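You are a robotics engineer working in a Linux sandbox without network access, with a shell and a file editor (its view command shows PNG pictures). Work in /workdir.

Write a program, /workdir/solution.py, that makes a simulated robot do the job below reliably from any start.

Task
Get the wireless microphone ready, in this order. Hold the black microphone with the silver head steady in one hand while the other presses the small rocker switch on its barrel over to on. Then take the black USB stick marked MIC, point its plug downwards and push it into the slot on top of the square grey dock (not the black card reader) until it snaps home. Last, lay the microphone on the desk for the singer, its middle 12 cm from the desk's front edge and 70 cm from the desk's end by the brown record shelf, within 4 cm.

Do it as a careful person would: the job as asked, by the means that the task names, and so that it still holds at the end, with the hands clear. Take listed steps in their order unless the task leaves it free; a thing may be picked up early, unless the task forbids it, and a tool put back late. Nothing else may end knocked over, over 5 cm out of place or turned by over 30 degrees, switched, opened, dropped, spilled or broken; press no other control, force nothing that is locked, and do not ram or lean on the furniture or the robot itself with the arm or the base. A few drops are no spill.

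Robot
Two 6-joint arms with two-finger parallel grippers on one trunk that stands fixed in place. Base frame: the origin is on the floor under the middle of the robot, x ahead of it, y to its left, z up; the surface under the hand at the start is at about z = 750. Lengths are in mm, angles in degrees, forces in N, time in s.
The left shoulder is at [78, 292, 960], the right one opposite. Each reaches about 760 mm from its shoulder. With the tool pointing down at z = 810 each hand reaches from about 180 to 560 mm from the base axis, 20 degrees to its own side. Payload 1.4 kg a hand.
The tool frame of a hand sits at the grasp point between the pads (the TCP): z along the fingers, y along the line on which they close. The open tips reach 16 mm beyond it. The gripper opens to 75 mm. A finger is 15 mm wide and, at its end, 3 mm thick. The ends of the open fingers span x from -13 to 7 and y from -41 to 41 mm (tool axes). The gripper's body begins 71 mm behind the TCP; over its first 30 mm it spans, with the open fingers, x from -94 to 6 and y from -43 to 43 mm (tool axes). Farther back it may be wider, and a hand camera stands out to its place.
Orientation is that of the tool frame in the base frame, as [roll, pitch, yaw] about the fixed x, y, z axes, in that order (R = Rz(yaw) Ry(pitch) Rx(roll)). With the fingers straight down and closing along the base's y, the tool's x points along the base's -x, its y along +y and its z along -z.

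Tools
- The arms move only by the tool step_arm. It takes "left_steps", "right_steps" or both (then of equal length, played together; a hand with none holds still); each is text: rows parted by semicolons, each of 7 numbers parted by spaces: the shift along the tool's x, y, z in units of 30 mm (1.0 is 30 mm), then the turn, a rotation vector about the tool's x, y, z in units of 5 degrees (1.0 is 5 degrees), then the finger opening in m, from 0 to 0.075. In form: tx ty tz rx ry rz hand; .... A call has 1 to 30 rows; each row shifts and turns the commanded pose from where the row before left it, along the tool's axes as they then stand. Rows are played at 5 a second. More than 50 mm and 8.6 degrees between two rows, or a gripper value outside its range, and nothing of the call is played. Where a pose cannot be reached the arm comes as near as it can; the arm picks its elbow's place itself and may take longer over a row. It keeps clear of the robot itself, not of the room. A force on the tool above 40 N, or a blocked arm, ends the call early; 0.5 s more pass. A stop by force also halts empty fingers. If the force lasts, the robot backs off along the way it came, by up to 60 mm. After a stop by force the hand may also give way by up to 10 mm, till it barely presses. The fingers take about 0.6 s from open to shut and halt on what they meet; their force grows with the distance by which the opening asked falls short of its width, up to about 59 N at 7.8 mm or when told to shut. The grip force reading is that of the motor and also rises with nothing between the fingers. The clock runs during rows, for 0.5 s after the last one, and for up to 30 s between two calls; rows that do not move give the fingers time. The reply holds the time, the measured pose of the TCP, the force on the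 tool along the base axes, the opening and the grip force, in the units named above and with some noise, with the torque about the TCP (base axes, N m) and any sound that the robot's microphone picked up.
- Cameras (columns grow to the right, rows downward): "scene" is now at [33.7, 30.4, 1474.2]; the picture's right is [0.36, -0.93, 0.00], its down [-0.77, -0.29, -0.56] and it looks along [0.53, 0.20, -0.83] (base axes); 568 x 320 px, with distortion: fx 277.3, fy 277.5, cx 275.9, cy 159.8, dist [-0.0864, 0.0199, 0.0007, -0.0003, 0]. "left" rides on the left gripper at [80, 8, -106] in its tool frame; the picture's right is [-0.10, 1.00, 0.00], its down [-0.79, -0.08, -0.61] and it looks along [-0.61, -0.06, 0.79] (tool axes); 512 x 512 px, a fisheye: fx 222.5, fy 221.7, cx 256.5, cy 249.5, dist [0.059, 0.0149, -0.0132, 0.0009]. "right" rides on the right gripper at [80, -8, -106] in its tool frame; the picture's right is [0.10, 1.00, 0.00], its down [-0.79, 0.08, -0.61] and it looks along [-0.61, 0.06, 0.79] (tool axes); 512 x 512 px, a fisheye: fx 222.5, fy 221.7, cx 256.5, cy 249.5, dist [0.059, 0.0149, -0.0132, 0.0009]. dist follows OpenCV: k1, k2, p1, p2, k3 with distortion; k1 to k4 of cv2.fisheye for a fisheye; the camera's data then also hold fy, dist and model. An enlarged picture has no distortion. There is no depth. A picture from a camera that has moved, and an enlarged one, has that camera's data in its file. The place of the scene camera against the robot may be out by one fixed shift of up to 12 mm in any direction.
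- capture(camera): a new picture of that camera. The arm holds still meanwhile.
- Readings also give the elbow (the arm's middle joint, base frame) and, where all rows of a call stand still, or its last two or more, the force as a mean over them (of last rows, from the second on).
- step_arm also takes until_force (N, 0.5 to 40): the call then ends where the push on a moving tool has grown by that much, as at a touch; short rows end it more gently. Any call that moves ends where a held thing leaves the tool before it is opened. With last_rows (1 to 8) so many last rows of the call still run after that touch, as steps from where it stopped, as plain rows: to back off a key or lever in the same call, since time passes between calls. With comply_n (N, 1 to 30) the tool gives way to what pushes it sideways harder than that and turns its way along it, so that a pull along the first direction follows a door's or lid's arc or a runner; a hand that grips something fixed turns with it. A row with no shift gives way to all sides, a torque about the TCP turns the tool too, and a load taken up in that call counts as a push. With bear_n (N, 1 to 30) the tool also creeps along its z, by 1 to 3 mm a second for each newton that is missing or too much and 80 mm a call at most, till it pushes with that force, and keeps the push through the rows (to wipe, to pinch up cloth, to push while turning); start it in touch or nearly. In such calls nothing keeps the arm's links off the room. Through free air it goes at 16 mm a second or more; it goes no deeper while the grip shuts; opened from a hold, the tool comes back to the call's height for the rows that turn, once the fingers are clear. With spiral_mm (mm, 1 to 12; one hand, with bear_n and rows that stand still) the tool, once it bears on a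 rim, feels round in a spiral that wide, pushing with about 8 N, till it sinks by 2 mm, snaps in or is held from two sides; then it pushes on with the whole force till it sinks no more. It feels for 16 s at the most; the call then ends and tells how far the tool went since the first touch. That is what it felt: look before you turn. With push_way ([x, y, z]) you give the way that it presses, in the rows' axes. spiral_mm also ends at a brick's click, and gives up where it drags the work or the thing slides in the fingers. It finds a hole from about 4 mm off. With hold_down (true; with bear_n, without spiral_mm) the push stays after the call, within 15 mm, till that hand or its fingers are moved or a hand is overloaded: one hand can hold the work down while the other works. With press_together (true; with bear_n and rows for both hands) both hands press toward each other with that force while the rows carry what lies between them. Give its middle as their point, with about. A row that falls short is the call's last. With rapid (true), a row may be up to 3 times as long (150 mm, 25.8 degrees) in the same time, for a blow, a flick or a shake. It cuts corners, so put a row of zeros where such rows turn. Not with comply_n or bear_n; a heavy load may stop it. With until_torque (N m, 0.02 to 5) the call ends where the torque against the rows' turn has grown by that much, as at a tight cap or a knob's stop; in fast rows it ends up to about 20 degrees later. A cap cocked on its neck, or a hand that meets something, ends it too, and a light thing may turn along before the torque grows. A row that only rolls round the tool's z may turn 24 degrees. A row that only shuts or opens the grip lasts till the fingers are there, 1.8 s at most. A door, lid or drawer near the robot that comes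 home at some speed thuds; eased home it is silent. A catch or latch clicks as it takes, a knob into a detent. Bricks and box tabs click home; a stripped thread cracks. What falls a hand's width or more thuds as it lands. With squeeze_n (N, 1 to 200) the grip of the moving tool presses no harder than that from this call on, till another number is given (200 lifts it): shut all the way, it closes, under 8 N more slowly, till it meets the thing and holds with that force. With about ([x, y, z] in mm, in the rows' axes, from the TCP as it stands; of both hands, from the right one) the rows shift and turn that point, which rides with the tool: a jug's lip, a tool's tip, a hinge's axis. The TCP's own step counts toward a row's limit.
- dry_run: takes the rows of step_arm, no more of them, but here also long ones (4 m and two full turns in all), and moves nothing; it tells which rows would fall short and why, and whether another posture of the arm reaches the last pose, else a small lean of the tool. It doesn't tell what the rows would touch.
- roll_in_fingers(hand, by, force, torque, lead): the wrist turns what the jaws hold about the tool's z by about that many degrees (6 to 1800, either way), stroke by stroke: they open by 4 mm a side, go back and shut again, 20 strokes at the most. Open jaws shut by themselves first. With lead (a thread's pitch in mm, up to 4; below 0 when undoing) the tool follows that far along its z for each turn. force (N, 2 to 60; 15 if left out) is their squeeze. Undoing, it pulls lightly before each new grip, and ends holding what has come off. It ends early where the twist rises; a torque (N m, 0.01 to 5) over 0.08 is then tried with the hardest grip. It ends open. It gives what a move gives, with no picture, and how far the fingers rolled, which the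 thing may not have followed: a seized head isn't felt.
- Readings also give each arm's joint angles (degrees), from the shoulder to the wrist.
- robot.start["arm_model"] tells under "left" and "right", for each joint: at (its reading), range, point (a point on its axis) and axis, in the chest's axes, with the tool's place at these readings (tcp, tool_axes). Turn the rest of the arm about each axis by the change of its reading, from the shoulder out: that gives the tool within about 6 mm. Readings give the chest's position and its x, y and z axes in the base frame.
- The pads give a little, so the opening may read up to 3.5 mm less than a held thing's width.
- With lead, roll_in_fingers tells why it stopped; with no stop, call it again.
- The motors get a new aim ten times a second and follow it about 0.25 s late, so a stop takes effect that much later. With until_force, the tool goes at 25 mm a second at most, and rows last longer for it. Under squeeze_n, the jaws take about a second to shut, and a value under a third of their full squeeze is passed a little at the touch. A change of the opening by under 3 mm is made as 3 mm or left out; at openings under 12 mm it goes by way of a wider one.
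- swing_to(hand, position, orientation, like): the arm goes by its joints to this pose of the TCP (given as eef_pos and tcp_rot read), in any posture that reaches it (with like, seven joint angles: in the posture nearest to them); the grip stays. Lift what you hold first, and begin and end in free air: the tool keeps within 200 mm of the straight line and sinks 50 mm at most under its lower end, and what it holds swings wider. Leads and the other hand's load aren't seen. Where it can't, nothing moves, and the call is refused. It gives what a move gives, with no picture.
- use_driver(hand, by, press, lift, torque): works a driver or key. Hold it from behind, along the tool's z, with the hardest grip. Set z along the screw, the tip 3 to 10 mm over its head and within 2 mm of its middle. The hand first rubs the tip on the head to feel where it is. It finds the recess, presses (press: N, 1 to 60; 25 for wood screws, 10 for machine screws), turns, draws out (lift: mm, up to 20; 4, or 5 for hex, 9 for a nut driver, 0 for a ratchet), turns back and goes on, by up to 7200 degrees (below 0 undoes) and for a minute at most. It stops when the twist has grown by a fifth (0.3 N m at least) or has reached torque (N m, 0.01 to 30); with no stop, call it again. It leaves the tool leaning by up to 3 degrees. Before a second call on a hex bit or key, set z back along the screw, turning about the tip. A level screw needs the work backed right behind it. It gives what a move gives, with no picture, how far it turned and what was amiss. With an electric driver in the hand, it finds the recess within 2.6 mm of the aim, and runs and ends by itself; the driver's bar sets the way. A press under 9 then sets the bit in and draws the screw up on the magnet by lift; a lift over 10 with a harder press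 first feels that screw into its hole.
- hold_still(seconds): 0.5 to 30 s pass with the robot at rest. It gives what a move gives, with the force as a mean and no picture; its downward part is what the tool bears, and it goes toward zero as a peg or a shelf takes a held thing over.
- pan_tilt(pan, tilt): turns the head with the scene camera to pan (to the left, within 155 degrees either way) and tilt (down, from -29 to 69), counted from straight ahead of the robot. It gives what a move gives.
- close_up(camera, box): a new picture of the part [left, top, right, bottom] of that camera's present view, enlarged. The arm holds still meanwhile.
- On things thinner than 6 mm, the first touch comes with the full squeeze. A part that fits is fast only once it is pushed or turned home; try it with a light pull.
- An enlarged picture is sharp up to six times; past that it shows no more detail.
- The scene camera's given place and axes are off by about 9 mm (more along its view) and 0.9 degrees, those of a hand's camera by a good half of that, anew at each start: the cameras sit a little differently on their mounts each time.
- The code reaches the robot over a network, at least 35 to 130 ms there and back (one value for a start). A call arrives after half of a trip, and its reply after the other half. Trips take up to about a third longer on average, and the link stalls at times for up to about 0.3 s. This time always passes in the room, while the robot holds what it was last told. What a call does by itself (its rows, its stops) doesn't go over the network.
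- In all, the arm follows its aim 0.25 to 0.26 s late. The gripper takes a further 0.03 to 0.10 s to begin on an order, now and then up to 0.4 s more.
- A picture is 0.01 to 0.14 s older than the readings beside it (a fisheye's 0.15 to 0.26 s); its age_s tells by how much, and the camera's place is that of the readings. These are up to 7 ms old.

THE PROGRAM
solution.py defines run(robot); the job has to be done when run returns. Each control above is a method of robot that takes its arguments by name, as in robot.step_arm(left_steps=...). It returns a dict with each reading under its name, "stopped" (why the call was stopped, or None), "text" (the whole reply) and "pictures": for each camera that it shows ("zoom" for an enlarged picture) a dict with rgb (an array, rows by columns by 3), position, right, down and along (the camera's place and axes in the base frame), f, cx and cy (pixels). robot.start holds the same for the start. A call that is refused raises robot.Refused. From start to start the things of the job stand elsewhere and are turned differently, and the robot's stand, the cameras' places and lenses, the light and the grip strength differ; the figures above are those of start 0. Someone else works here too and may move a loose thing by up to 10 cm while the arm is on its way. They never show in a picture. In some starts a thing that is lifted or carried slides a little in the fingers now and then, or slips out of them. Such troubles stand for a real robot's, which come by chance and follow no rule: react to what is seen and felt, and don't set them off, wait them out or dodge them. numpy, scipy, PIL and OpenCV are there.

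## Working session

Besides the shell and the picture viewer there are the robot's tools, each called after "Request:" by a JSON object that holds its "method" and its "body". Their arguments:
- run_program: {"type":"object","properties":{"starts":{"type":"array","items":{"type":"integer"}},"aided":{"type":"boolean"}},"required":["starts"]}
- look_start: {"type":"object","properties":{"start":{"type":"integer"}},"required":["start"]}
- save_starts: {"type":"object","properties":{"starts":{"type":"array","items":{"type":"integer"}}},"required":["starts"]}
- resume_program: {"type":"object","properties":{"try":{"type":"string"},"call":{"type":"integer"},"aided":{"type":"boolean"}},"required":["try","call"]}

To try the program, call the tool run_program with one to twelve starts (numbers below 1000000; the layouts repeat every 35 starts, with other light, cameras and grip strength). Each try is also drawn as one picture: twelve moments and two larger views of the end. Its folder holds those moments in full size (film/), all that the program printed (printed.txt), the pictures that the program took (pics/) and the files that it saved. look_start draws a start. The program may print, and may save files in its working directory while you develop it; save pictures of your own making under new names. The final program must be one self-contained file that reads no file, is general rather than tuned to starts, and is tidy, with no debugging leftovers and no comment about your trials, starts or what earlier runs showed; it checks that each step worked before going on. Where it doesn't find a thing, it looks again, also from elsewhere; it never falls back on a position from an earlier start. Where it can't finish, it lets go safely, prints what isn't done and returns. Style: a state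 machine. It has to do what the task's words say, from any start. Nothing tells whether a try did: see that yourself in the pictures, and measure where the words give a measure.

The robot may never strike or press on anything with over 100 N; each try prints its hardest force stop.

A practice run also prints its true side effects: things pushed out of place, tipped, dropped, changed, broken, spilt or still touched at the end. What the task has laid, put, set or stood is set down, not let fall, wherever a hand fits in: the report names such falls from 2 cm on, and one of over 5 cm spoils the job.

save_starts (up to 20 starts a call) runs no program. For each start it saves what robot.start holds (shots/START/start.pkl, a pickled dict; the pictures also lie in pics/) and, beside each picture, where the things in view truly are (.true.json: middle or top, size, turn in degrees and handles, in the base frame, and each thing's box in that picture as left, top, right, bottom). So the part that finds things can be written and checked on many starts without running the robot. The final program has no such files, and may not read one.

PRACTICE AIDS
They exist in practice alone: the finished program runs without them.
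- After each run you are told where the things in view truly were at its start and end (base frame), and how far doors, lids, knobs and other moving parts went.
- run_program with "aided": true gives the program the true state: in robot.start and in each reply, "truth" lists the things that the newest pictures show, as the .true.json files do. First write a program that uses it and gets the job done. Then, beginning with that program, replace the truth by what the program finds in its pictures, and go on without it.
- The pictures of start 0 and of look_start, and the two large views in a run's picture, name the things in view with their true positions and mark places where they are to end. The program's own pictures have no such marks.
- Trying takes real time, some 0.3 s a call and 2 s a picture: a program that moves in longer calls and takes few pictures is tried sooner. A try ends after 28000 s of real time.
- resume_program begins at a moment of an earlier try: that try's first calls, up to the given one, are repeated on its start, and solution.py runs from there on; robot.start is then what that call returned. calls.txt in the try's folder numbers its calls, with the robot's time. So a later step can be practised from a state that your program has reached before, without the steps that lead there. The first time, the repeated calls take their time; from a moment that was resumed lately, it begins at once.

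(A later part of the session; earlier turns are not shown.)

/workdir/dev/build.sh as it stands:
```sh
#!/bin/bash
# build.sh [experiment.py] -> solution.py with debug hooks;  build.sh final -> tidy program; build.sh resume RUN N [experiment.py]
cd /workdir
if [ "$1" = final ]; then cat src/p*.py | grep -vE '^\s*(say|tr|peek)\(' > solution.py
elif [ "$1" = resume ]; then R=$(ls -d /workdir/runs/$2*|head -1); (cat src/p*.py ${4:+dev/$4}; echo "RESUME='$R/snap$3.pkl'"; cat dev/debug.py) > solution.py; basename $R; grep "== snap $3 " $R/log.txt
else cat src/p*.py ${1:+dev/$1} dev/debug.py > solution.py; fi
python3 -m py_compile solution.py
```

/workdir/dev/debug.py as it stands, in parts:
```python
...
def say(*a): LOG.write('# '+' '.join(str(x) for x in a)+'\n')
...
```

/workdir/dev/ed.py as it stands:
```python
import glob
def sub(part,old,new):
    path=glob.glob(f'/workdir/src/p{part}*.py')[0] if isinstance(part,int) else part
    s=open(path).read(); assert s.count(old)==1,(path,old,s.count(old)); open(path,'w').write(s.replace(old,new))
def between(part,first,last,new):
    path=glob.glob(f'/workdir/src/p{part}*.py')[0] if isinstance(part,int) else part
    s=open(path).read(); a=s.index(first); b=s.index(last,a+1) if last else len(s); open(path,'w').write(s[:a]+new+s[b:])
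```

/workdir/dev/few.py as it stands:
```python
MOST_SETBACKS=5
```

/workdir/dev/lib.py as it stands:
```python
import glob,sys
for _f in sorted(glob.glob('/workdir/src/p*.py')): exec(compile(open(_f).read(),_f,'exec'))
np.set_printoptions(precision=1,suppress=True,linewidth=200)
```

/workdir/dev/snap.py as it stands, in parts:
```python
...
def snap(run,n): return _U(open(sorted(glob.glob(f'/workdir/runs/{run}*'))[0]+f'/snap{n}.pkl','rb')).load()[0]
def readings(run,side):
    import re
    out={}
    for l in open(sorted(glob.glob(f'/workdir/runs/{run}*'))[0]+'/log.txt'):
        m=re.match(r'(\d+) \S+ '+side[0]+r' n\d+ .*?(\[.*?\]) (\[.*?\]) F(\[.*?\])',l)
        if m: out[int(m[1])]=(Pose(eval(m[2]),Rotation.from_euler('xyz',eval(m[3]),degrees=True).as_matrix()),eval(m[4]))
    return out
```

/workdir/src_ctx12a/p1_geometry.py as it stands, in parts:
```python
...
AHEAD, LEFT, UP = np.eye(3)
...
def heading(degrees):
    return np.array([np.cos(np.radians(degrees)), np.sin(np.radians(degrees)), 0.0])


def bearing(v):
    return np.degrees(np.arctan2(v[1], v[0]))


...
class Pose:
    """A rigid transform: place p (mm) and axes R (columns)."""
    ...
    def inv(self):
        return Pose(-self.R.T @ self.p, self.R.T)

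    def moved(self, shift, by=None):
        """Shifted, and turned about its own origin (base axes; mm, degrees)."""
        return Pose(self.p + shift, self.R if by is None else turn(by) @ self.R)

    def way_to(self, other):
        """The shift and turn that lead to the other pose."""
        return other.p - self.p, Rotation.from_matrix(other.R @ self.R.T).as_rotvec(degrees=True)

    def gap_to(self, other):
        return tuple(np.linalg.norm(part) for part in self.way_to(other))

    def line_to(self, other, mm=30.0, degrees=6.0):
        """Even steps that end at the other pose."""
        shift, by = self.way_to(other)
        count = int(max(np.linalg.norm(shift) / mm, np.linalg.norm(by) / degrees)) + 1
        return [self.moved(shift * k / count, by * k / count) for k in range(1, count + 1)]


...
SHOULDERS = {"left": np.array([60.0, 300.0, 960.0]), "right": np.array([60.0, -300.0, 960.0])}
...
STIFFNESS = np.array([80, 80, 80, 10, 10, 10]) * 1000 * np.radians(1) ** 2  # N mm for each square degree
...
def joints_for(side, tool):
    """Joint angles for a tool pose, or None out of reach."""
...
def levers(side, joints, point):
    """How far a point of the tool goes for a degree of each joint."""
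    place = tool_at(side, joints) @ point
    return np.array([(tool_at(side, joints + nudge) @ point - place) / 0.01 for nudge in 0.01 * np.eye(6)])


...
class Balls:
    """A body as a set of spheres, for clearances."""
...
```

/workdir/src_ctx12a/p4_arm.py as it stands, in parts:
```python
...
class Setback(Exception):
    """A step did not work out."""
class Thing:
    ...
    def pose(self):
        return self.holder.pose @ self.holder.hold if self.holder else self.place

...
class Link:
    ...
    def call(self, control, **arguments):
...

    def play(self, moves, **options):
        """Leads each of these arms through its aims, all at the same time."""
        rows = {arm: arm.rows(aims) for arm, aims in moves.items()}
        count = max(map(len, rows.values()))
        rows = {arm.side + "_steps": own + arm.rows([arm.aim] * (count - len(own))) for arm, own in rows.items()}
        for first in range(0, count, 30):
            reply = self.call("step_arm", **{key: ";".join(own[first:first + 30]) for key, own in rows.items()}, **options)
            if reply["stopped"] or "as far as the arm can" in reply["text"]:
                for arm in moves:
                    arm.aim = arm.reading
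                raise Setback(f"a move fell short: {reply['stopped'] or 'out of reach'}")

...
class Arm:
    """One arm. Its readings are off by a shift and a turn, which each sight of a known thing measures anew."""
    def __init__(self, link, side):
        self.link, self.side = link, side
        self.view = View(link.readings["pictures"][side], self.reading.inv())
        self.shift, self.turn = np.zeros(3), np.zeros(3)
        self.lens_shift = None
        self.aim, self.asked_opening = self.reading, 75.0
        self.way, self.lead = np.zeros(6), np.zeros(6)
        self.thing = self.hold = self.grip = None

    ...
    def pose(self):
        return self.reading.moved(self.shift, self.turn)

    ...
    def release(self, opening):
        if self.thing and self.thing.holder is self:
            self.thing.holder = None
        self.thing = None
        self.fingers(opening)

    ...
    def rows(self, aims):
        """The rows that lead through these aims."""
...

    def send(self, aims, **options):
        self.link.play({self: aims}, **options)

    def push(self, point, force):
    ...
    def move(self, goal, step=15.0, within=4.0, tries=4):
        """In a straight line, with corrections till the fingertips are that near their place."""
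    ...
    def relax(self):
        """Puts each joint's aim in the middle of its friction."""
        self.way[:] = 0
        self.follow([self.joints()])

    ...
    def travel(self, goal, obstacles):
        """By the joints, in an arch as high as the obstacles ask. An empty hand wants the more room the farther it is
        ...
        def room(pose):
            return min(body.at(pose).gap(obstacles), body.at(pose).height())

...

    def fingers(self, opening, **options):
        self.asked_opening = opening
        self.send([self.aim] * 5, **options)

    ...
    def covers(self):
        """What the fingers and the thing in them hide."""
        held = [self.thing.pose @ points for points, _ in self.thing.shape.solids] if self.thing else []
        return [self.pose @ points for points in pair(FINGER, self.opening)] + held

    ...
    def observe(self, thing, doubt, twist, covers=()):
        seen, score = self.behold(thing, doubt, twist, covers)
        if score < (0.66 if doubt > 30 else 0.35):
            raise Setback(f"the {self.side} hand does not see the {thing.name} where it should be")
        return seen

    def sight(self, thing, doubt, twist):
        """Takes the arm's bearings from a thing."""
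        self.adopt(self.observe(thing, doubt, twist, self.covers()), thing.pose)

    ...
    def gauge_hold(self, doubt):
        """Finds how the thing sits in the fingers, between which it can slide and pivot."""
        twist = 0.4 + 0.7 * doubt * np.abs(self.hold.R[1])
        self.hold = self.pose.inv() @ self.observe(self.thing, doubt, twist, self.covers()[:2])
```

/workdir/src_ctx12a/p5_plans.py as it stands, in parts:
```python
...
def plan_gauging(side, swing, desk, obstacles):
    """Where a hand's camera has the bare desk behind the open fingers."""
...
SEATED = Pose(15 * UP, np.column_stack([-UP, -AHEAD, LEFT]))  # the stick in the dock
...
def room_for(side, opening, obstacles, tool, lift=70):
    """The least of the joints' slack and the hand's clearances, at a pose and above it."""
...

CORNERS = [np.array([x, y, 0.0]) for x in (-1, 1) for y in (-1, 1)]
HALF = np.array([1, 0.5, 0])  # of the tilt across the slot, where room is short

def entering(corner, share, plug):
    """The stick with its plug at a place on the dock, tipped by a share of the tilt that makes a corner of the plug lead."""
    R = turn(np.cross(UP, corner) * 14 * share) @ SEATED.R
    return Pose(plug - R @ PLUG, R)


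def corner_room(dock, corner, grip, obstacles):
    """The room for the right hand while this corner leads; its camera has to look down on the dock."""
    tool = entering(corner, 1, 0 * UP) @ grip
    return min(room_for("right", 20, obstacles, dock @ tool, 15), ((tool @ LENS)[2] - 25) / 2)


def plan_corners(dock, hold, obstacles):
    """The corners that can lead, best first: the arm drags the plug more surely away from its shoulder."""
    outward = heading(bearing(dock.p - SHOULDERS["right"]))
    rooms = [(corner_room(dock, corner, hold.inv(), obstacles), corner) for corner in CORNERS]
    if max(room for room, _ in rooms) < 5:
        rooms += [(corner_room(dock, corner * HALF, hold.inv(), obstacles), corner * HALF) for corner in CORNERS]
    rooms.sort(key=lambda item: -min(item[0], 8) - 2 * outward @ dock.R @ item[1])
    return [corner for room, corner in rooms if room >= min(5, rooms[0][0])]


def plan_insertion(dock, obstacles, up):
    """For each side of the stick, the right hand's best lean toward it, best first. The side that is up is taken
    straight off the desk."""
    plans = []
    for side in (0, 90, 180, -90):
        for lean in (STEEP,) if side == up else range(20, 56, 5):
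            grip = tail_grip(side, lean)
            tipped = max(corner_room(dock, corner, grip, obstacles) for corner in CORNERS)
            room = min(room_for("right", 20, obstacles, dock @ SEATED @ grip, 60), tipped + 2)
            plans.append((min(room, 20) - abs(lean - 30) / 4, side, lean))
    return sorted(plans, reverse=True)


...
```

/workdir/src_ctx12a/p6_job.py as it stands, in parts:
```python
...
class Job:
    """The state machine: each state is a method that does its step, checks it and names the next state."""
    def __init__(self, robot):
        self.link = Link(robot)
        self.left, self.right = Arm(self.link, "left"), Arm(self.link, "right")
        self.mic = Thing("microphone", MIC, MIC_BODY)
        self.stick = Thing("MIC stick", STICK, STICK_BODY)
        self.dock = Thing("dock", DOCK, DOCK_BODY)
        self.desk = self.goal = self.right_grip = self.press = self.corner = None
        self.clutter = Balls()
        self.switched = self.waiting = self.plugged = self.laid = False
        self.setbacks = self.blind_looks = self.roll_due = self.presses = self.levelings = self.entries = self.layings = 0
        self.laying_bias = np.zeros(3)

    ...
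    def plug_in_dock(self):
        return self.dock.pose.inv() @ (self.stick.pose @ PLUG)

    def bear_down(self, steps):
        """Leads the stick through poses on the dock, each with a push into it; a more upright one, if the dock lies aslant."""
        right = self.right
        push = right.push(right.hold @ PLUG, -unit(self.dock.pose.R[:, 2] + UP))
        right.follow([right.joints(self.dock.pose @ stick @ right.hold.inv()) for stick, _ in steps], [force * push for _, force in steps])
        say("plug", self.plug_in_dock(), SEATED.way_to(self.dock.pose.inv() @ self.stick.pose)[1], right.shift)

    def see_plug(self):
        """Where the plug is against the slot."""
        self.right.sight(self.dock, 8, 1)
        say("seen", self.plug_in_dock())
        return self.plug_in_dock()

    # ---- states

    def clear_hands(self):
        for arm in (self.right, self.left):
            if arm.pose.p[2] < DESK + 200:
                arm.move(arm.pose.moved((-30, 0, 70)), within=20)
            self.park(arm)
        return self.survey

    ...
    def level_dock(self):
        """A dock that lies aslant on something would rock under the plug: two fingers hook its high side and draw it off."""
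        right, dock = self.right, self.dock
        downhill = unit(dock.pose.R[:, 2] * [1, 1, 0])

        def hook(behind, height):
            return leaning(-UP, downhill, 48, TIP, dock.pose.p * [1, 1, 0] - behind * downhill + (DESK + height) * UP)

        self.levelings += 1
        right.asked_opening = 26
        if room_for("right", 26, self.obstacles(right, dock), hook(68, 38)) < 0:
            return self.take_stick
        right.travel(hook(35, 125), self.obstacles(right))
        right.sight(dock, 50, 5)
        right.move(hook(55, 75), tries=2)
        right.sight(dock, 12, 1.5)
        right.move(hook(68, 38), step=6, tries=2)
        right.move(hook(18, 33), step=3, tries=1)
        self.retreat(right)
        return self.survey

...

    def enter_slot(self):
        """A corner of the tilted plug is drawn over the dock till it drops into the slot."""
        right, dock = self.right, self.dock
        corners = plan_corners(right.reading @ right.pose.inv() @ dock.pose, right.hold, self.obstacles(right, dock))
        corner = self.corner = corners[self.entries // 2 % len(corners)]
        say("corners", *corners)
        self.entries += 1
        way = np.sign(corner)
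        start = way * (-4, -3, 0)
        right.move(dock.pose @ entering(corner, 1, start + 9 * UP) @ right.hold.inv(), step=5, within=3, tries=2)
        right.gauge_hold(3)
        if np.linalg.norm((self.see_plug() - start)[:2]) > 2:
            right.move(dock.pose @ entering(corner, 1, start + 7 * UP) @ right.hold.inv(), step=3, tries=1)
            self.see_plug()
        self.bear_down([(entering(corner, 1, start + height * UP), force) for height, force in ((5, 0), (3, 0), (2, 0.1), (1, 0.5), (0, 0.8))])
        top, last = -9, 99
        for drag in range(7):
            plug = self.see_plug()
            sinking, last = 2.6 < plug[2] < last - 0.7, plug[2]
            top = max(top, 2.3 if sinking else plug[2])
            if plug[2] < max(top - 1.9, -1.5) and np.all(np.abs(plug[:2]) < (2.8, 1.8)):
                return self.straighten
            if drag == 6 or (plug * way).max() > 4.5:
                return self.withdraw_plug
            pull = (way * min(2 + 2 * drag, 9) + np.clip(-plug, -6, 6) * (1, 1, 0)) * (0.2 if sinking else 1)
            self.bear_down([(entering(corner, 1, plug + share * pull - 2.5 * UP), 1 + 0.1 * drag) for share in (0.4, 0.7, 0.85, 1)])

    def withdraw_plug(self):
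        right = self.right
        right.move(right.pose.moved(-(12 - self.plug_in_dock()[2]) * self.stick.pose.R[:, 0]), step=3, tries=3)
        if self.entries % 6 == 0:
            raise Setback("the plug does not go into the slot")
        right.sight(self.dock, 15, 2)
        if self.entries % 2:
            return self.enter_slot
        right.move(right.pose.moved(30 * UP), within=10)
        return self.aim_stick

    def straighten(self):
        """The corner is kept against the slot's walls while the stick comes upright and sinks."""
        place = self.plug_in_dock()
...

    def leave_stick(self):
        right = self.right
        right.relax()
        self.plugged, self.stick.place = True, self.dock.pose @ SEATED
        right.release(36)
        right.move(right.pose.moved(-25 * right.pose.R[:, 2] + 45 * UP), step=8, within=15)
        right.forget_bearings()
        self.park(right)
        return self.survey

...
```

```bash
cd /workdir/dev && cat > /tmp/ed1.py <<'EOF'
from ed import *
sub(4,'''                for arm in moves:
                    arm.aim = arm.reading
''','''                for arm in moves:
                    arm.aim, arm.astray = arm.reading, True
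''')
sub(4,'''        self.aim, self.asked_opening = self.reading, 75.0
''','''        self.aim, self.astray, self.asked_opening = self.reading, True, 75.0
''')
sub(4,'''    def send(self, aims, **options):
        self.link.play({self: aims}, **options)
''','''    def send(self, aims):
        """Rows count from the commanded pose. While that is unknown, as after a stop, a swing on the spot sets it first."""
        if self.astray:
            place, angles, joints = (self.link.readings[self.side + name] for name in ("_eef_pos", "_tcp_rot", "_joint angles"))
            here = self.reading
            with suppress(Setback):
                self.link.call("swing_to", hand=self.side, position=list(place), orientation=list(angles), like=list(joints))
                self.aim, self.astray = here, False
        self.link.play({self: aims})
''')
sub(4,'''    def play(self, moves, **options):''','''    def play(self, moves):''')
sub(4,''' for key, own in rows.items()}, **options)''',''' for key, own in rows.items()})''')
sub(4,'''    def fingers(self, opening, **options):
        self.asked_opening = opening
        self.send([self.aim] * 5, **options)''','''    def fingers(self, opening):
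        self.asked_opening = opening
        self.send([self.aim] * 5)''')
between(5,'def plan_corners(','def plan_insertion(','''def plan_corner(dock, hold, drift, tried, obstacles):
    """The corner that is to lead. The arm drags the plug more surely away from its shoulder; but the dock is dragged
    along, and should not drift farther."""
    wanted = (2 * heading(bearing(dock.p - SHOULDERS["right"])) - drift / 6) @ dock.R
    rooms = {corner: corner_room(dock, corner, hold.inv(), obstacles) for corner in CORNERS}
    if max(rooms.values()) < 5:
        rooms.update({corner: corner_room(dock, corner, hold.inv(), obstacles) for corner in HALF_CORNERS})
    roomy = [corner for corner, room in rooms.items() if room >= min(5, max(rooms.values()))]
    return max(roomy, key=lambda corner: min(rooms[corner], 8) + wanted @ corner - 1.5 * tried.count(corner))


''')
between(5,'CORNERS = [','def entering(','''CORNERS = [(x, y, 0) for x in (-1, 1) for y in (-1, 1)]
HALF_CORNERS = [(x, y / 2, 0) for x, y, _ in CORNERS]  # less tilt across the slot, where room is short


''')
sub(6,'''        self.desk = self.goal = self.right_grip = self.press = self.corner = None
        self.clutter = Balls()
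''','''        self.desk = self.goal = self.right_grip = self.press = self.dock_home = None
        self.clutter, self.corners = Balls(), []
''')
sub(6,'self.levelings = self.entries = self.layings','self.levelings = self.layings')
between(6,'    def see_plug(self):','    # ---- states','''    def see_plug(self, doubt=8, twist=1):
        """Where the plug is against the slot. The light dock gives way to it, so any change is put down to the dock."""
        self.dock.place = self.right.observe(self.dock, doubt, twist, self.right.covers())
        say("seen", self.plug_in_dock())
        return self.plug_in_dock()

    def see_depth(self):
        """How deep the upright plug is. The camera then looks too flatly at the dock to tell how that is turned."""
        axes = self.dock.place.R
        depth = -self.see_plug(12, 1.5)[2]
        self.dock.place = Pose(self.dock.place.p, axes)
        return depth

''')
sub(6,'''        right, dock = self.right, self.dock
        right.travel(plan_gauging("right", 0''','''        right, dock = self.right, self.dock
        self.dock_home = self.dock_home or dock.place
        right.travel(plan_gauging("right", 0''')
between(6,'    def enter_slot(self):','    def leave_stick(self):','''    def enter_slot(self):
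        """A corner of the tilted plug is drawn over the dock till it drops into the slot."""
        right, dock = self.right, self.dock
        corner = plan_corner(right.reading @ right.pose.inv() @ dock.pose, right.hold, dock.pose.p - self.dock_home.p, self.corners,
                             self.obstacles(right, dock))
        say("corners", np.array(corner), "drift", self.dock_home.way_to(dock.pose))
        self.corners.append(corner)
        way = np.sign(corner)
        start = way * (-4, -3, 0)
        right.move(dock.pose @ entering(corner, 1, start + 9 * UP) @ right.hold.inv(), step=5, within=3, tries=2)
        right.gauge_hold(3)
        right.sight(dock, 8, 1)
        say("seen", self.plug_in_dock())
        if np.linalg.norm((self.plug_in_dock() - start)[:2]) > 2:
            right.move(dock.pose @ entering(corner, 1, start + 7 * UP) @ right.hold.inv(), step=3, tries=1)
            self.see_plug()
        untouched = dock.pose
        self.bear_down([(entering(corner, 1, start + height * UP), force) for height, force in ((5, 0), (3, 0), (2, 0.1), (1, 0.5), (0, 0.8))])
        top, last = -9, 99
        for drag in range(7):
            plug = self.see_plug()
            sinking, last = 2.6 < plug[2] < last - 0.7, plug[2]
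            top = max(top, 2.3 if sinking else plug[2])
            caught = plug[2] < max(top - 1.9, -1.5) and np.all(np.abs(plug[:2]) < (2.8, 1.8))
            spent = drag == 6 or (plug * way).max() > 4.5 or np.any(np.greater(untouched.gap_to(dock.pose), (14, 11)))
            if caught and (spent or plug[2] < -1.5 or plug[0] * way[0] > -0.75):
                return self.straighten
            if spent:
                return self.withdraw_plug
            pull = (way * min(2 + 2 * drag, 9) + np.clip(-plug, -6, 6) * (1, 1, 0)) * (0.2 if sinking else 1)
            self.bear_down([(entering(corner, 1, plug + share * pull - 2.5 * UP), 1 + 0.1 * drag) for share in (0.4, 0.7, 0.85, 1)])

    def withdraw_plug(self):
        right = self.right
        right.move(right.pose.moved(-(12 - self.plug_in_dock()[2]) * self.stick.pose.R[:, 0]), step=3, tries=3)
        if len(self.corners) % 6 == 0:
            raise Setback("the plug does not go into the slot")
        self.see_plug(15, 2)
        if len(self.corners) % 2:
            return self.enter_slot
        right.move(right.pose.moved(30 * UP), within=10)
        return self.aim_stick

    def straighten(self):
        """The corner is kept against the slot's walls while the stick comes upright and sinks."""
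        corner, place = self.corners[-1], self.plug_in_dock()
        for shares in np.linspace(11 / 12, 0, 12).reshape(3, 4):
            place[2] = self.plug_in_dock()[2] - 1
            self.bear_down([(entering(corner, share, place + 3 * share * np.sign(corner)), 1.3) for share in shares])
        self.bear_down([(upright(self.plug_in_dock()), force) for force in (2, 2.5, 3)])
        depth = self.see_depth()
        say("upright", self.plug_in_dock())
        return self.push_home if depth > 2 else self.withdraw_plug

    def push_home(self):
        """Each push rises and falls within one call, so that the soft arm is never left straining."""
        self.link.sounds = ""
        stick = upright(self.plug_in_dock())
        for peak in (11, 14, 17, 20, 24, 28, 32):
            with suppress(Setback):
                self.bear_down([(stick, 2 + share * (peak - 2)) for share in (0.25, 0.5, 0.7, 0.85, 1, 1, 0.7, 0.4, 0.15, 0)])
            if "snap" in self.link.sounds or peak == 14 and self.see_depth() < 6:
                break
        with suppress(Setback):
            self.bear_down([(upright(self.plug_in_dock()), force) for force in (1, 0.5)])
        return self.restore_dock if "snap" in self.link.sounds else self.withdraw_plug

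    def restore_dock(self):
        """A dock that the plug has dragged far is slid back by the stick, as far as there is room."""
        right, dock = self.right, self.dock
        shift, by = dock.pose.way_to(self.dock_home)
        say("dock off by", shift, by)
        if np.hypot(*shift[:2]) > 35 or abs(by[2]) > 20:
            obstacles = self.obstacles(right, dock)
            seat, grip = upright(self.plug_in_dock()), right.hold.inv()
            with suppress(Setback):
                for place in dock.pose.line_to(dock.pose.moved(0.7 * shift * (1, 1, 0), 0.7 * by * UP), 8, 5):
                    if room_for("right", 20, obstacles, place @ seat @ grip, 0) < 0:
                        break
                    dock.place = place
                    self.bear_down([(seat, 0.5)])
        return self.leave_stick

''')
sub(6,'''        right.relax()
        self.plugged, self.stick.place = True, self.dock.pose @ SEATED
        right.release(36)
''','''        self.plugged, self.stick.place = True, self.dock.pose @ SEATED
        with suppress(Setback):
            right.relax()
        right.release(36)
''')
sub(5,'''def corner_room(''','''def upright(plug):
    return entering(CORNERS[0], 0, plug)


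def corner_room(''')
EOF
PYTHONPATH=. python3 /tmp/ed1.py && cd .. && grep -n "options\|self.corner\b\|entries\|HALF" src/*.py; awk '/== snap 34 /,/== snap 36 /' runs/078_start129/log.txt | sed 's/  */ /g' | cut -c1-330
```

```text
src/p3_things.py:158:        self.corner = corner or self.find_corner(np.log(view.sample(view.grey, uv) + 25), shown)
src/p3_things.py:189:        return (self.corner.inv() @ points)[..., :2].min(axis=-1)
src/p5_plans.py:136:HALF_CORNERS = [(x, y / 2, 0) for x, y, _ in CORNERS]  # less tilt across the slot, where room is short
src/p5_plans.py:161:        rooms.update({corner: corner_room(dock, corner, hold.inv(), obstacles) for corner in HALF_CORNERS})
== snap 34 leave_stick call 458 t 699.7
459 700.9 r n3 [628.5, -58.8, 806.9] [-178.0, 52.9, -131.2] F[-1.1, 0.3, 2.6] o17.8/57.0 ['stops so far: 1']
460 702.7 r n5 [626.7, -59.5, 805.4] [-178.5, 52.4, -131.6] F[-0.9, -0.2, 1.4] o35.9/0.0 ['stops so far: 1']
461 705.3 r n10 [610.2, -75.0, 850.6] [-180.0, 49.7, -133.0] F[3.3, 1.3, -2.1] o35.9/0.0 ['stops so far: 1']
462 706.7 r n4 [607.9, -74.9, 849.2] [179.0, 49.3, -133.7] F[0.0, 0.5, -2.2] o35.9/0.0 ['stops so far: 1']
463 708.3 r n5 [606.6, -73.0, 849.7] [178.8, 49.6, -133.5] F[4.0, 0.9, -2.3] o35.9/0.0 ['stops so far: 1']
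464 709.9 r n5 [606.5, -74.8, 849.5] [178.7, 49.4, -133.9] F[4.6, 2.0, -0.8] o35.9/0.2 ['stops so far: 1']
# travel right -3 2 [41, 174]
465 715.1 r n26 [274.2, -493.4, 1039.9] [-176.3, 0.1, -177.6] F[5.4, -2.9, 4.2] o35.9/0.0 ['right hand out of reach, approached as far as the arm can: row 23 (row 23: joint 4 at its end (1 is at the shoulder); short by 22.0 mm and 3.0 degrees)', 'stops so far: 1']
!! leave_stick: a move fell short: out of reach
== snap 35 recover call 465 t 715.1
# travel right 0 134 [189, 174]
466 717.1 r n7 [227.6, -501.0, 1032.3] [-179.2, 0.3, -179.8] F[3.2, -1.6, 2.8] o35.9/0.1 ['stops so far: 1']
== snap 36 survey call 466 t 717.1
```

```bash
cd /workdir
cat > dev/e80.py <<'EOF'

Job.dock_home = None
Job.corners = []
Arm.astray = False
MOST_SETBACKS = 4
def _check(self):
    return None
Job.check_place = _check
EOF
dev/build.sh resume 078_start122 15 e80.py
```

```text
078_start122
== snap 15 aim_stick call 208 t 341.7
```

Request:
{"method": "resume_program", "body": {"try": "078_start122", "call": 208}}

```text
start 122: the program ran to its end; ended at 515 s after 119 calls; force stops 0; side effects: none; picture: runs/080_start122/film.png
truly, at the start (base frame, mm): wireless microphone middle [522.0, 101.0, 772.0], turned -135.0 degrees; microphone switch middle [516.0, 124.0, 787.0], turned to -10.0 degrees (shut -10.0, open 10.0); usb dock middle [599.0, -108.0, 767.0], turned 18.0 degrees; pitch wheel middle [382.0, -403.0, 790.0], turned to -0.0 degrees (shut -40.0, open 40.0); modulation wheel middle [361.0, -425.0, 790.0], turned to -0.0 degrees (shut 0.0, open 80.0); octave down button middle [425.0, -445.0, 807.0], slid to -0.0 (shut 0.0, open 2.0); volume slider middle [338.0, -447.0, 813.0], slid to 22.0 (shut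 0.0, open 44.0); octave up button middle [405.0, -466.0, 807.0], slid to -0.0 (shut 0.0, open 2.0); usb stick middle [545.0, -240.0, 754.0], turned -65.0 degrees; midi keyboard power switch middle [382.0, -489.0, 808.0], turned to 10.0 degrees (shut -10.0, open 10.0); first octave c key middle [322.0, -477.0, 799.0], turned to -0.0 degrees (shut 0.0, open 3.0); usb stick middle [561.0, -351.0, 754.0], turned -73.0 degrees; usb stick middle [582.0, -306.0, 754.0], turned -35.0 degrees; usb stick middle [585.0, -259.0, 754.0], turned -57.0 degrees; first octave c sharp key middle [338.0, -508.0, 804.0], turned to -0.0 degrees (shut 0.0, open 3.0); first octave d key middle [305.0, -497.0, 799.0], turned to -0.0 degrees (shut 0.0, open 3.0)
truly, at the end (base frame, mm): wireless microphone middle [528.0, 94.0, 772.0], turned -136.0 degrees; microphone switch middle [523.0, 117.0, 788.0], turned to 10.0 degrees (shut -10.0, open 10.0); usb dock middle [630.0, -94.0, 766.0], turned 33.0 degrees; first octave f key middle [272.0, -528.0, 799.0], turned to -0.0 degrees (shut 0.0, open 3.0); first octave g key middle [255.0, -547.0, 799.0], turned to -0.0 degrees (shut 0.0, open 3.0); first octave e key middle [286.0, -515.0, 799.0], turned to -0.0 degrees (shut 0.0, open 3.0); first octave a key middle [237.0, -566.0, 799.0], turned to -0.0 degrees (shut 0.0, open 3.0); first octave f sharp key middle [289.0, -559.0, 804.0], turned to -0.0 degrees (shut 0.0, open 3.0); first octave g sharp key middle [270.0, -579.0, 804.0], turned to -0.0 degrees (shut 0.0, open 3.0); first octave d key middle [305.0, -497.0, 799.0], turned to -0.0 degrees (shut 0.0, open 3.0); first octave d sharp key middle [318.0, -529.0, 804.0], turned to -0.0 degrees (shut 0.0, open 3.0); first octave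 b key middle [219.0, -584.0, 799.0], turned to -0.0 degrees (shut 0.0, open 3.0); first octave a sharp key middle [251.0, -599.0, 804.0], turned to -0.0 degrees (shut 0.0, open 3.0); volume slider middle [338.0, -447.0, 813.0], slid to 22.0 (shut 0.0, open 44.0); first octave c key middle [322.0, -477.0, 799.0], turned to -0.0 degrees (shut 0.0, open 3.0); first octave c sharp key middle [338.0, -508.0, 804.0], turned to -0.0 degrees (shut 0.0, open 3.0)
truly, parts that move: microphone switch turns from -10 (shut) to 10 (open) degrees: -10 at the start, -10 to 10 on the way, 10 at the end; pitch wheel turns from -40 (shut) to 40 (open) degrees: -0 at the start, -0 to -0 on the way, -0 at the end; modulation wheel turns from 0 (shut) to 80 (open) degrees: -0 at the start, -0 to -0 on the way, -0 at the end; octave down button slides from 0 (shut) to 2 (open) mm: -0 at the start, -0 to -0 on the way, -0 at the end; volume slider slides from 0 (shut) to 44 (open) mm: 22 at the start, 22 to 22 on the way, 22 at the end; octave up button slides from 0 (shut) to 2 (open) mm: -0 at the start, -0 to -0 on the way, -0 at the end; midi keyboard power switch turns from -10 (shut) to 10 (open) degrees: 10 at the start, 10 to 10 on the way, 10 at the end; first octave c key turns from 0 (shut) to 3 (open) degrees: -0 at the start, -0 to -0 on the way, -0 at the end
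done: switch the microphone on
done: plug the MIC stick into the dock
NOT done: lay the microphone at the singer's place
```

```bash
cd /workdir && cat > dev/ins.sh <<'EOF'
#!/bin/bash
# ins.sh RUN: the insertion part of the log, short
cd /workdir; for R in $(ls -d runs/$1*); do echo "--- $R"; sed 's/  */ /g; s/\[ /[/g; s/ \]/]/g; s/array//g' $R/log.txt | awk '/== snap [0-9]* aim_stick/ {on=1} /== snap [0-9]* check_place/ {on=0} on' | grep -E '^(==|# (seen|upright|corners|dock off|find dock)|!!)|heard: snap' | sed -E 's/^== snap [0-9]+ ([a-z_]+) call ([0-9]+).*/\n\1@\2/; s/.*heard: snap.*/SNAP/; s/# seen //; s/# //' | tr '\n' ' '; echo; done
EOF
chmod +x dev/ins.sh; dev/ins.sh 080
```

```text
--- runs/080_start122
 aim_stick@208  enter_slot@220 corners [1 1 0] drift (([0., 0., 0.]), ([0., 0., 0.])) [-1.9 -5.9 9.2] [-2.2 -5.1 7.9] [-3.5 -5.3 3.6] [-1.7 -5.6 3.7] [3.3 -1.8 3.9] [3.5 -1.4 3.7] [4.2 -1. 3.8] [4.4 -0.6 3.5]  withdraw_plug@246 [9.5 0.2 11.1]  enter_slot@249 corners [1 -1 0] drift (([7.7, 5.1, 0.3]), ([1.5, -0.4, 12.9])) [-1. 3. 7.3] [-3.2 4.6 4.4] [-2.5 0.8 3.2] [-2.8 -0.4 0.1] [-2.6 -0.8 0.1] [-2.8 -0.6 0.5]  withdraw_plug@270 [1.7 -3.2 9.9]  aim_stick@274  enter_slot@287 corners [1 1 0] drift (([24.6, 7.9, -0.2]), ([1.7, -0.8, 12.4])) [-1.8 -2.8 9.6] [-3.6 -2.2 5.7] [-2.3 -2.5 1.6] [0.7 -1. 1.] [0.6 -0.3 0.7] [-0. -0.2 -1.5]  straighten@307 [-0.1 0. -9.9] upright [0.1 0.2 -9.9]  push_home@313 [0.1 -0.5 -10.] SNAP  restore_dock@319 dock off by [-32.1 -13. -1.2] [0.5 -0.1 -16.6]  leave_stick@319  survey@323 
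```

```bash
cd /workdir && cat dev/e80.py > dev/e81.py && cat >> dev/e81.py <<'EOF'
_restore = Job.restore_dock
def _r(self):
    self.dock_home = self.dock_home.moved((-10, -45, 0), (0, 0, 25))
    return _restore(self)
Job.restore_dock = _r
EOF
dev/build.sh resume 078_start129 14 e81.py
```

```text
078_start129
== snap 14 aim_stick call 189 t 309.7
```

Request:
{"method": "resume_program", "body": {"try": "078_start129", "call": 189}}

```text
start 129: the program ran to its end; ended at 396 s after 56 calls; force stops 0; side effects: none; picture: runs/081_start129/film.png
truly, at the start (base frame, mm): wireless microphone middle [522.0, 101.0, 772.0], turned -135.0 degrees; microphone switch middle [516.0, 124.0, 787.0], turned to -10.0 degrees (shut -10.0, open 10.0); usb dock middle [578.0, -81.0, 764.0], turned -47.0 degrees; pitch wheel middle [382.0, -403.0, 790.0], turned to -0.0 degrees (shut -40.0, open 40.0); modulation wheel middle [361.0, -425.0, 790.0], turned to -0.0 degrees (shut 0.0, open 80.0); octave down button middle [425.0, -445.0, 807.0], slid to -0.0 (shut 0.0, open 2.0); volume slider middle [338.0, -447.0, 813.0], slid to 22.0 (shut 0.0, open 44.0); octave up button middle [405.0, -466.0, 807.0], slid to -0.0 (shut 0.0, open 2.0); midi keyboard power switch middle [382.0, -489.0, 808.0], turned to 10.0 degrees (shut -10.0, open 10.0); usb stick middle [545.0, -240.0, 754.0], turned -65.0 degrees; first octave c key middle [322.0, -477.0, 799.0], turned to -0.0 degrees (shut 0.0, open 3.0); usb stick middle [561.0, -351.0, 754.0], turned -73.0 degrees; usb stick middle [582.0, -306.0, 754.0], turned -35.0 degrees; first octave c sharp key middle [338.0, -508.0, 804.0], turned to -0.0 degrees (shut 0.0, open 3.0); usb stick middle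 [585.0, -259.0, 754.0], turned -57.0 degrees; first octave d key middle [305.0, -497.0, 799.0], turned to -0.0 degrees (shut 0.0, open 3.0)
truly, at the end (base frame, mm): wireless microphone middle [525.0, 99.0, 772.0], turned -136.0 degrees; microphone switch middle [520.0, 122.0, 788.0], turned to 10.0 degrees (shut -10.0, open 10.0); usb dock middle [571.0, -113.0, 764.0], turned -28.0 degrees; first octave f key middle [272.0, -528.0, 799.0], turned to -0.0 degrees (shut 0.0, open 3.0); first octave g key middle [255.0, -547.0, 799.0], turned to -0.0 degrees (shut 0.0, open 3.0); first octave e key middle [286.0, -515.0, 799.0], turned to -0.0 degrees (shut 0.0, open 3.0); first octave a key middle [237.0, -566.0, 799.0], turned to -0.0 degrees (shut 0.0, open 3.0); first octave f sharp key middle [289.0, -559.0, 804.0], turned to -0.0 degrees (shut 0.0, open 3.0); first octave g sharp key middle [270.0, -579.0, 804.0], turned to -0.0 degrees (shut 0.0, open 3.0); first octave d key middle [305.0, -497.0, 799.0], turned to -0.0 degrees (shut 0.0, open 3.0); first octave d sharp key middle [318.0, -529.0, 804.0], turned to -0.0 degrees (shut 0.0, open 3.0); first octave b key middle [219.0, -584.0, 799.0], turned to -0.0 degrees (shut 0.0, open 3.0); first octave a sharp key middle [251.0, -599.0, 804.0], turned to -0.0 degrees (shut 0.0, open 3.0); volume slider middle [338.0, -447.0, 813.0], slid to 22.0 (shut 0.0, open 44.0); first octave c key middle [322.0, -477.0, 799.0], turned to -0.0 degrees (shut 0.0, open 3.0); first octave c sharp key middle [338.0, -508.0, 804.0], turned to -0.0 degrees (shut 0.0, open 3.0)
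truly, parts that move: microphone switch turns from -10 (shut) to 10 (open) degrees: -10 at the start, -10 to 10 on the way, 10 at the end; pitch wheel turns from -40 (shut) to 40 (open) degrees: -0 at the start, -0 to -0 on the way, -0 at the end; modulation wheel turns from 0 (shut) to 80 (open) degrees: -0 at the start, -0 to -0 on the way, -0 at the end; octave down button slides from 0 (shut) to 2 (open) mm: -0 at the start, -0 to -0 on the way, -0 at the end; volume slider slides from 0 (shut) to 44 (open) mm: 22 at the start, 22 to 22 on the way, 22 at the end; octave up button slides from 0 (shut) to 2 (open) mm: -0 at the start, -0 to -0 on the way, -0 at the end; midi keyboard power switch turns from -10 (shut) to 10 (open) degrees: 10 at the start, 10 to 10 on the way, 10 at the end; first octave c key turns from 0 (shut) to 3 (open) degrees: -0 at the start, -0 to -0 on the way, -0 at the end
done: switch the microphone on
done: plug the MIC stick into the dock
NOT done: lay the microphone at the singer's place
```

```bash
cd /workdir && dev/ins.sh 081; awk '/== snap [0-9]* push_home/,/== snap [0-9]* survey/' runs/081_start129/log.txt | sed 's/  */ /g' | cut -c1-150
```

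```text
--- runs/081_start129
 aim_stick@189  enter_slot@200 corners [1 1 0] drift (([0., 0., 0.]), ([0., 0., 0.])) [-2.6 -4.2 6.8] [-3.7 -3.4 2.] [-2.5 -1.6 1.7] [-0.9 -0.1 -0.6] [-0.8 -0.4 -0.8] [-0.6 -1. -1.3]  straighten@220 [-1. 1.7 -8.6] upright [-1. 2. -8.5]  push_home@226 [-1.7 4. -11.2] SNAP  restore_dock@233 dock off by [-12.3 -40.7 -0.4] [-0.2 -0.6 23.8]  leave_stick@237  survey@241 
== snap 3 push_home call 226 t 360.8
227 365.4 r n11 [574.9, -94.3, 807.8] [-178.8, 51.6, -133.3] F[1.0, 0.8, -0.1] o17.8/57.0 
# plug [-0.6 2. -8.4] [ 0.2 -0.2 0.1] [1.6 2.7 3.2]
228 368.2 r n11 [574.5, -93.1, 807.8] [-178.9, 51.5, -133.5] F[2.3, 0.5, 0.6] o17.8/57.0 
# plug [-1.7 2.4 -8.4] [ 0.1 -0.1 -0. ] [1.6 2.7 3.2]
 fit 13 dock 0.42 [-0.4 0.4 0.3] [ 1.4 -1.9 1.3]
 fit 14 dock 0.63 [-0.9 -0.9 2.9] [-1.5 1.1 1.7]
# seen [ -1.7 4. -11.2]
231 373.8 r n11 [573.2, -94.5, 808.8] [-178.6, 51.5, -133.1] F[5.8, 1.5, -1.0] o17.8/57.3 
# plug [ -1.6 1.8 -10.3] [ 0.1 -0.3 0.1] [1.6 2.7 3.2]
232 377.0 r n13 [572.1, -96.5, 807.6] [-179.3, 50.8, -134.0] F[1.5, 0.6, -0.2] o17.8/56.9 ['heard: snap']
# plug [ -1.2 -0.9 -11.7] [-0.6 0.1 -0.2] [1.6 2.7 3.2]
233 378.2 r n3 [571.8, -96.9, 808.0] [-178.9, 51.5, -133.4] F[1.7, 0.8, -0.4] o17.8/56.7 
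# plug [ -1. -0.9 -11.2] [ 0.1 -0.1 0.1] [1.6 2.7 3.2]
== snap 4 restore_dock call 233 t 378.2
# dock off by [-12.3 -40.7 -0.4] [-0.2 -0.6 23.8]
234 379.3 r n2 [570.8, -103.8, 809.5] [-178.7, 51.8, -129.0] F[-1.4, 0.5, -1.1] o17.8/56.9 
# plug [-1.4 0.4 -9.6] [ 0.3 -0.2 0.1] [1.6 2.7 3.2]
235 380.3 r n2 [569.2, -111.7, 808.9] [-178.2, 51.5, -124.3] F[-5.0, -0.3, 3.4] o17.8/57.4 
# plug [ -1.5 0. -10.3] [ 0. -0.4 0.3] [1.6 2.7 3.2]
236 381.3 r n2 [568.3, -119.3, 808.9] [-178.2, 51.6, -120.1] F[-4.5, 0.5, 2.5] o17.8/56.6 
# plug [ -1.4 0.5 -10.2] [ 0.1 -0.3 0.3] [1.6 2.7 3.2]
237 382.3 r n2 [567.6, -126.9, 809.0] [-178.3, 52.1, -116.0] F[-4.7, 0.0, 2.4] o17.8/57.3 
# plug [ -1.1 1.4 -10. ] [ 0.6 -0.2 0.3] [1.6 2.7 3.2]
== snap 5 leave_stick call 237 t 382.3
238 383.5 r n3 [567.7, -126.4, 809.5] [-178.2, 52.1, -115.9] F[0.2, -1.0, -0.1] o17.8/57.1 
239 385.3 r n5 [567.7, -126.5, 809.4] [-178.2, 52.1, -116.0] F[0.6, 0.4, 0.2] o35.9/0.2 
240 387.9 r n10 [558.2, -144.3, 868.5] [-178.1, 52.0, -115.9] F[1.1, 0.9, -2.2] o35.9/0.0 
# travel right 0 20 [32, 174]
241 393.1 r n23 [229.5, -499.4, 1031.0] [-179.8, 0.3, -179.9] F[0.6, 1.8, -2.4] o35.9/0.1 
== snap 6 survey call 241 t 393.1
```

```bash
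cd /workdir/dev && cat > t82.py <<'EOF'
from lib import *
import glob,re
num=lambda s:[float(x) for x in re.findall(r'-?\d+\.?\d*',s)]
rows=[]
for R in sorted(glob.glob('../runs/07[1238]_*')+glob.glob('../runs/06[02467]_*')):
    T=open(R+'/log.txt').read(); L=T.split('== snap ')
    ins=re.findall(r'# insertion \S+ (\S+) (\S+)',T)
    for b in L:
        if ' push_home ' in b.split('\n')[0] and 'snap' in b.split('\n',1)[1]:
            calls=[l for l in b.split('\n') if re.match(r'\d+ \S+ r n',l)]
            k=[i for i,l in enumerate(calls) if 'heard: snap' in l][0]
            v=num(calls[0].split('[',1)[1]); tool=Pose(v[:3],Rotation.from_euler('xyz',v[3:6],degrees=True).as_matrix())
            j=joints_for('right',tool); s=int(R.split('start')[1])
            d=levers('right',j,np.array([25,0,35.]))@(-UP)/STIFFNESS
            rows.append((s%35,s,(11,14,17,20,24,28,32)[k],ins[-1],j.round(0).astype(int).tolist(),d.round(2).tolist()))
for r in sorted(rows): print(*r)
EOF
python3 t82.py
```

```text
0 105 14 ('0', '55') [25, 57, 68, 10, -16, 17] [0.0, 0.43, 0.27, 0.84, 0.14, -0.01]
1 106 20 ('0', '55') [16, 48, 90, -10, 19, -10] [-0.0, 0.41, 0.27, 0.97, -0.19, -0.02]
2 37 14 ('0', '55') [1, 53, 78, 0, -22, 17] [0.0, 0.43, 0.28, 0.92, 0.21, 0.0]
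3 38 17 ('180', '30') [17, 38, 95, 18, 12, -25] [0.0, 0.33, 0.21, 0.45, -0.06, 0.02]
3 108 17 ('180', '30') [16, 37, 98, 15, 15, -27] [0.0, 0.33, 0.22, 0.5, -0.11, 0.01]
4 4 14 ('0', '55') [24, 56, 69, 8, -4, 5] [0.0, 0.43, 0.28, 0.87, 0.03, -0.01]
4 109 17 ('0', '55') [23, 56, 71, 7, -4, 6] [0.0, 0.43, 0.28, 0.87, 0.03, -0.01]
5 110 14 ('-90', '45') [29, 45, 94, -6, -23, 18] [0.0, 0.39, 0.26, 0.88, 0.23, 0.01]
6 6 17 ('-90', '30') [24, 49, 74, 35, 15, -22] [0.0, 0.34, 0.2, 0.25, -0.15, -0.04]
6 111 20 ('-90', '30') [23, 45, 83, 25, 18, -23] [0.0, 0.35, 0.21, 0.4, -0.18, -0.03]
7 7 20 ('-90', '30') [21, 43, 88, 19, 2, -4] [0.0, 0.34, 0.22, 0.45, -0.0, 0.0]
7 112 17 ('-90', '30') [21, 44, 86, 20, 2, -5] [0.0, 0.35, 0.22, 0.45, -0.0, 0.01]
8 8 11 ('-90', '45') [23, 48, 86, 1, -19, 15] [0.0, 0.4, 0.26, 0.83, 0.2, 0.01]
8 113 14 ('-90', '45') [23, 46, 90, -4, -18, 13] [0.0, 0.4, 0.26, 0.88, 0.18, 0.01]
9 9 14 ('-90', '30') [25, 48, 78, 30, -21, 40] [0.0, 0.35, 0.21, 0.38, 0.15, -0.01]
9 114 14 ('-90', '30') [26, 44, 86, 22, -24, 38] [0.0, 0.35, 0.22, 0.46, 0.21, -0.0]
10 115 17 ('180', '30') [18, 48, 79, 27, 12, -18] [0.0, 0.35, 0.21, 0.35, -0.1, -0.01]
11 11 17 ('-90', '30') [32, 43, 86, 21, 12, -16] [0.0, 0.35, 0.22, 0.47, -0.11, -0.01]
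11 46 17 ('-90', '30') [32, 42, 89, 16, 10, -13] [0.0, 0.36, 0.23, 0.54, -0.09, -0.01]
11 116 17 ('-90', '30') [32, 42, 87, 21, 12, -17] [0.0, 0.35, 0.22, 0.46, -0.1, -0.01]
12 12 20 ('180', '40') [23, 47, 84, 14, 19, -16] [-0.0, 0.37, 0.23, 0.57, -0.22, -0.04]
12 117 14 ('180', '40') [22, 48, 83, 15, 20, -17] [0.0, 0.37, 0.23, 0.56, -0.24, -0.04]
14 14 17 ('90', '40') [25, 40, 98, 3, -20, 26] [0.0, 0.36, 0.24, 0.71, 0.19, -0.01]
14 119 17 ('90', '30') [23, 43, 88, 18, -16, 26] [0.0, 0.35, 0.23, 0.52, 0.14, -0.0]
15 15 14 ('0', '55') [24, 45, 91, -4, -19, 20] [0.0, 0.4, 0.27, 0.92, 0.16, -0.02]
15 120 11 ('0', '55') [24, 46, 91, -6, -16, 18] [0.0, 0.41, 0.27, 0.94, 0.14, -0.02]
16 16 17 ('180', '55') [29, 52, 84, -8, -22, 14] [0.0, 0.42, 0.27, 0.98, 0.21, 0.01]
16 121 24 ('180', '55') [30, 53, 85, -11, -25, 14] [0.0, 0.42, 0.27, 0.99, 0.24, 0.02]
17 122 14 ('0', '55') [28, 61, 71, -8, -27, 19] [0.0, 0.45, 0.29, 1.02, 0.24, -0.01]
18 18 17 ('180', '55') [23, 49, 93, -18, 7, -5] [0.0, 0.42, 0.28, 1.09, -0.06, 0.0]
18 123 20 ('180', '55') [25, 50, 94, -25, 0, 0] [0.0, 0.43, 0.29, 1.19, -0.0, -0.0]
19 19 11 ('-90', '50') [35, 50, 88, -4, -28, 25] [0.0, 0.4, 0.26, 0.86, 0.27, -0.01]
19 124 14 ('-90', '50') [36, 51, 86, -4, -29, 24] [0.0, 0.41, 0.26, 0.87, 0.28, -0.0]
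20 20 11 ('90', '45') [7, 39, 101, -4, 17, -17] [-0.0, 0.37, 0.25, 0.82, -0.17, -0.0]
20 125 14 ('90', '40') [6, 39, 100, -2, 17, -16] [0.0, 0.37, 0.25, 0.79, -0.17, -0.01]
21 21 20 ('-90', '30') [26, 43, 83, 23, 3, -4] [0.0, 0.35, 0.22, 0.46, -0.02, -0.0]
21 21 20 ('-90', '30') [26, 44, 84, 20, 2, -2] [-0.0, 0.36, 0.22, 0.47, -0.02, -0.0]
21 56 17 ('-90', '30') [26, 43, 88, 17, 1, -2] [0.0, 0.35, 0.23, 0.52, -0.01, -0.0]
21 126 20 ('-90', '30') [26, 42, 89, 14, 1, 1] [0.0, 0.36, 0.23, 0.56, -0.01, -0.01]
22 22 11 ('-90', '40') [37, 49, 80, 25, -36, 52] [0.0, 0.36, 0.22, 0.47, 0.38, -0.01]
22 57 24 ('-90', '45') [39, 48, 85, 15, -42, 49] [-0.0, 0.37, 0.23, 0.55, 0.47, -0.01]
22 127 14 ('-90', '35') [37, 50, 74, 34, -31, 54] [0.0, 0.36, 0.22, 0.38, 0.3, -0.01]
23 23 14 ('-90', '45') [25, 50, 82, 7, -26, 27] [0.0, 0.4, 0.25, 0.76, 0.26, -0.0]
23 128 14 ('-90', '50') [28, 50, 89, -9, -33, 27] [0.0, 0.41, 0.26, 0.91, 0.31, -0.01]
24 24 14 ('180', '45') [20, 46, 87, 5, 15, -18] [0.0, 0.39, 0.25, 0.75, -0.13, 0.01]
24 129 14 ('180', '45') [19, 56, 74, 0, 22, -19] [0.0, 0.43, 0.28, 0.93, -0.2, 0.01]
25 25 17 ('180', '35') [15, 41, 92, 11, 26, -37] [0.0, 0.36, 0.24, 0.65, -0.24, 0.02]
25 130 20 ('180', '40') [15, 39, 96, 6, 25, -34] [0.0, 0.36, 0.24, 0.71, -0.23, 0.03]
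26 26 14 ('180', '40') [30, 46, 85, 17, -21, 28] [0.0, 0.36, 0.23, 0.54, 0.2, 0.01]
27 27 20 ('-90', '30') [26, 39, 94, 12, 6, -16] [0.0, 0.35, 0.23, 0.57, -0.01, 0.03]
28 28 20 ('180', '55') [21, 49, 95, -21, 15, -7] [-0.0, 0.41, 0.27, 1.07, -0.14, -0.01]
29 29 14 ('180', '55') [18, 51, 92, -20, 25, -16] [0.0, 0.42, 0.27, 1.06, -0.21, 0.0]
30 30 17 ('180', '30') [16, 47, 80, 21, 12, -18] [0.0, 0.37, 0.23, 0.49, -0.1, -0.0]
31 31 14 ('180', '30') [23, 36, 101, 6, 13, -14] [0.0, 0.34, 0.23, 0.62, -0.13, -0.01]
32 32 17 ('90', '55') [20, 43, 103, -23, -2, 2] [0.0, 0.4, 0.27, 1.12, 0.01, -0.01]
33 33 17 ('90', '55') [17, 48, 93, -15, 5, -3] [0.0, 0.42, 0.28, 1.07, -0.05, -0.01]
34 34 17 ('0', '55') [31, 48, 87, 5, -36, 38] [0.0, 0.39, 0.25, 0.73, 0.36, -0.02]
```

```bash
cd /workdir && dev/build.sh few.py
```

```text
(no output)
```

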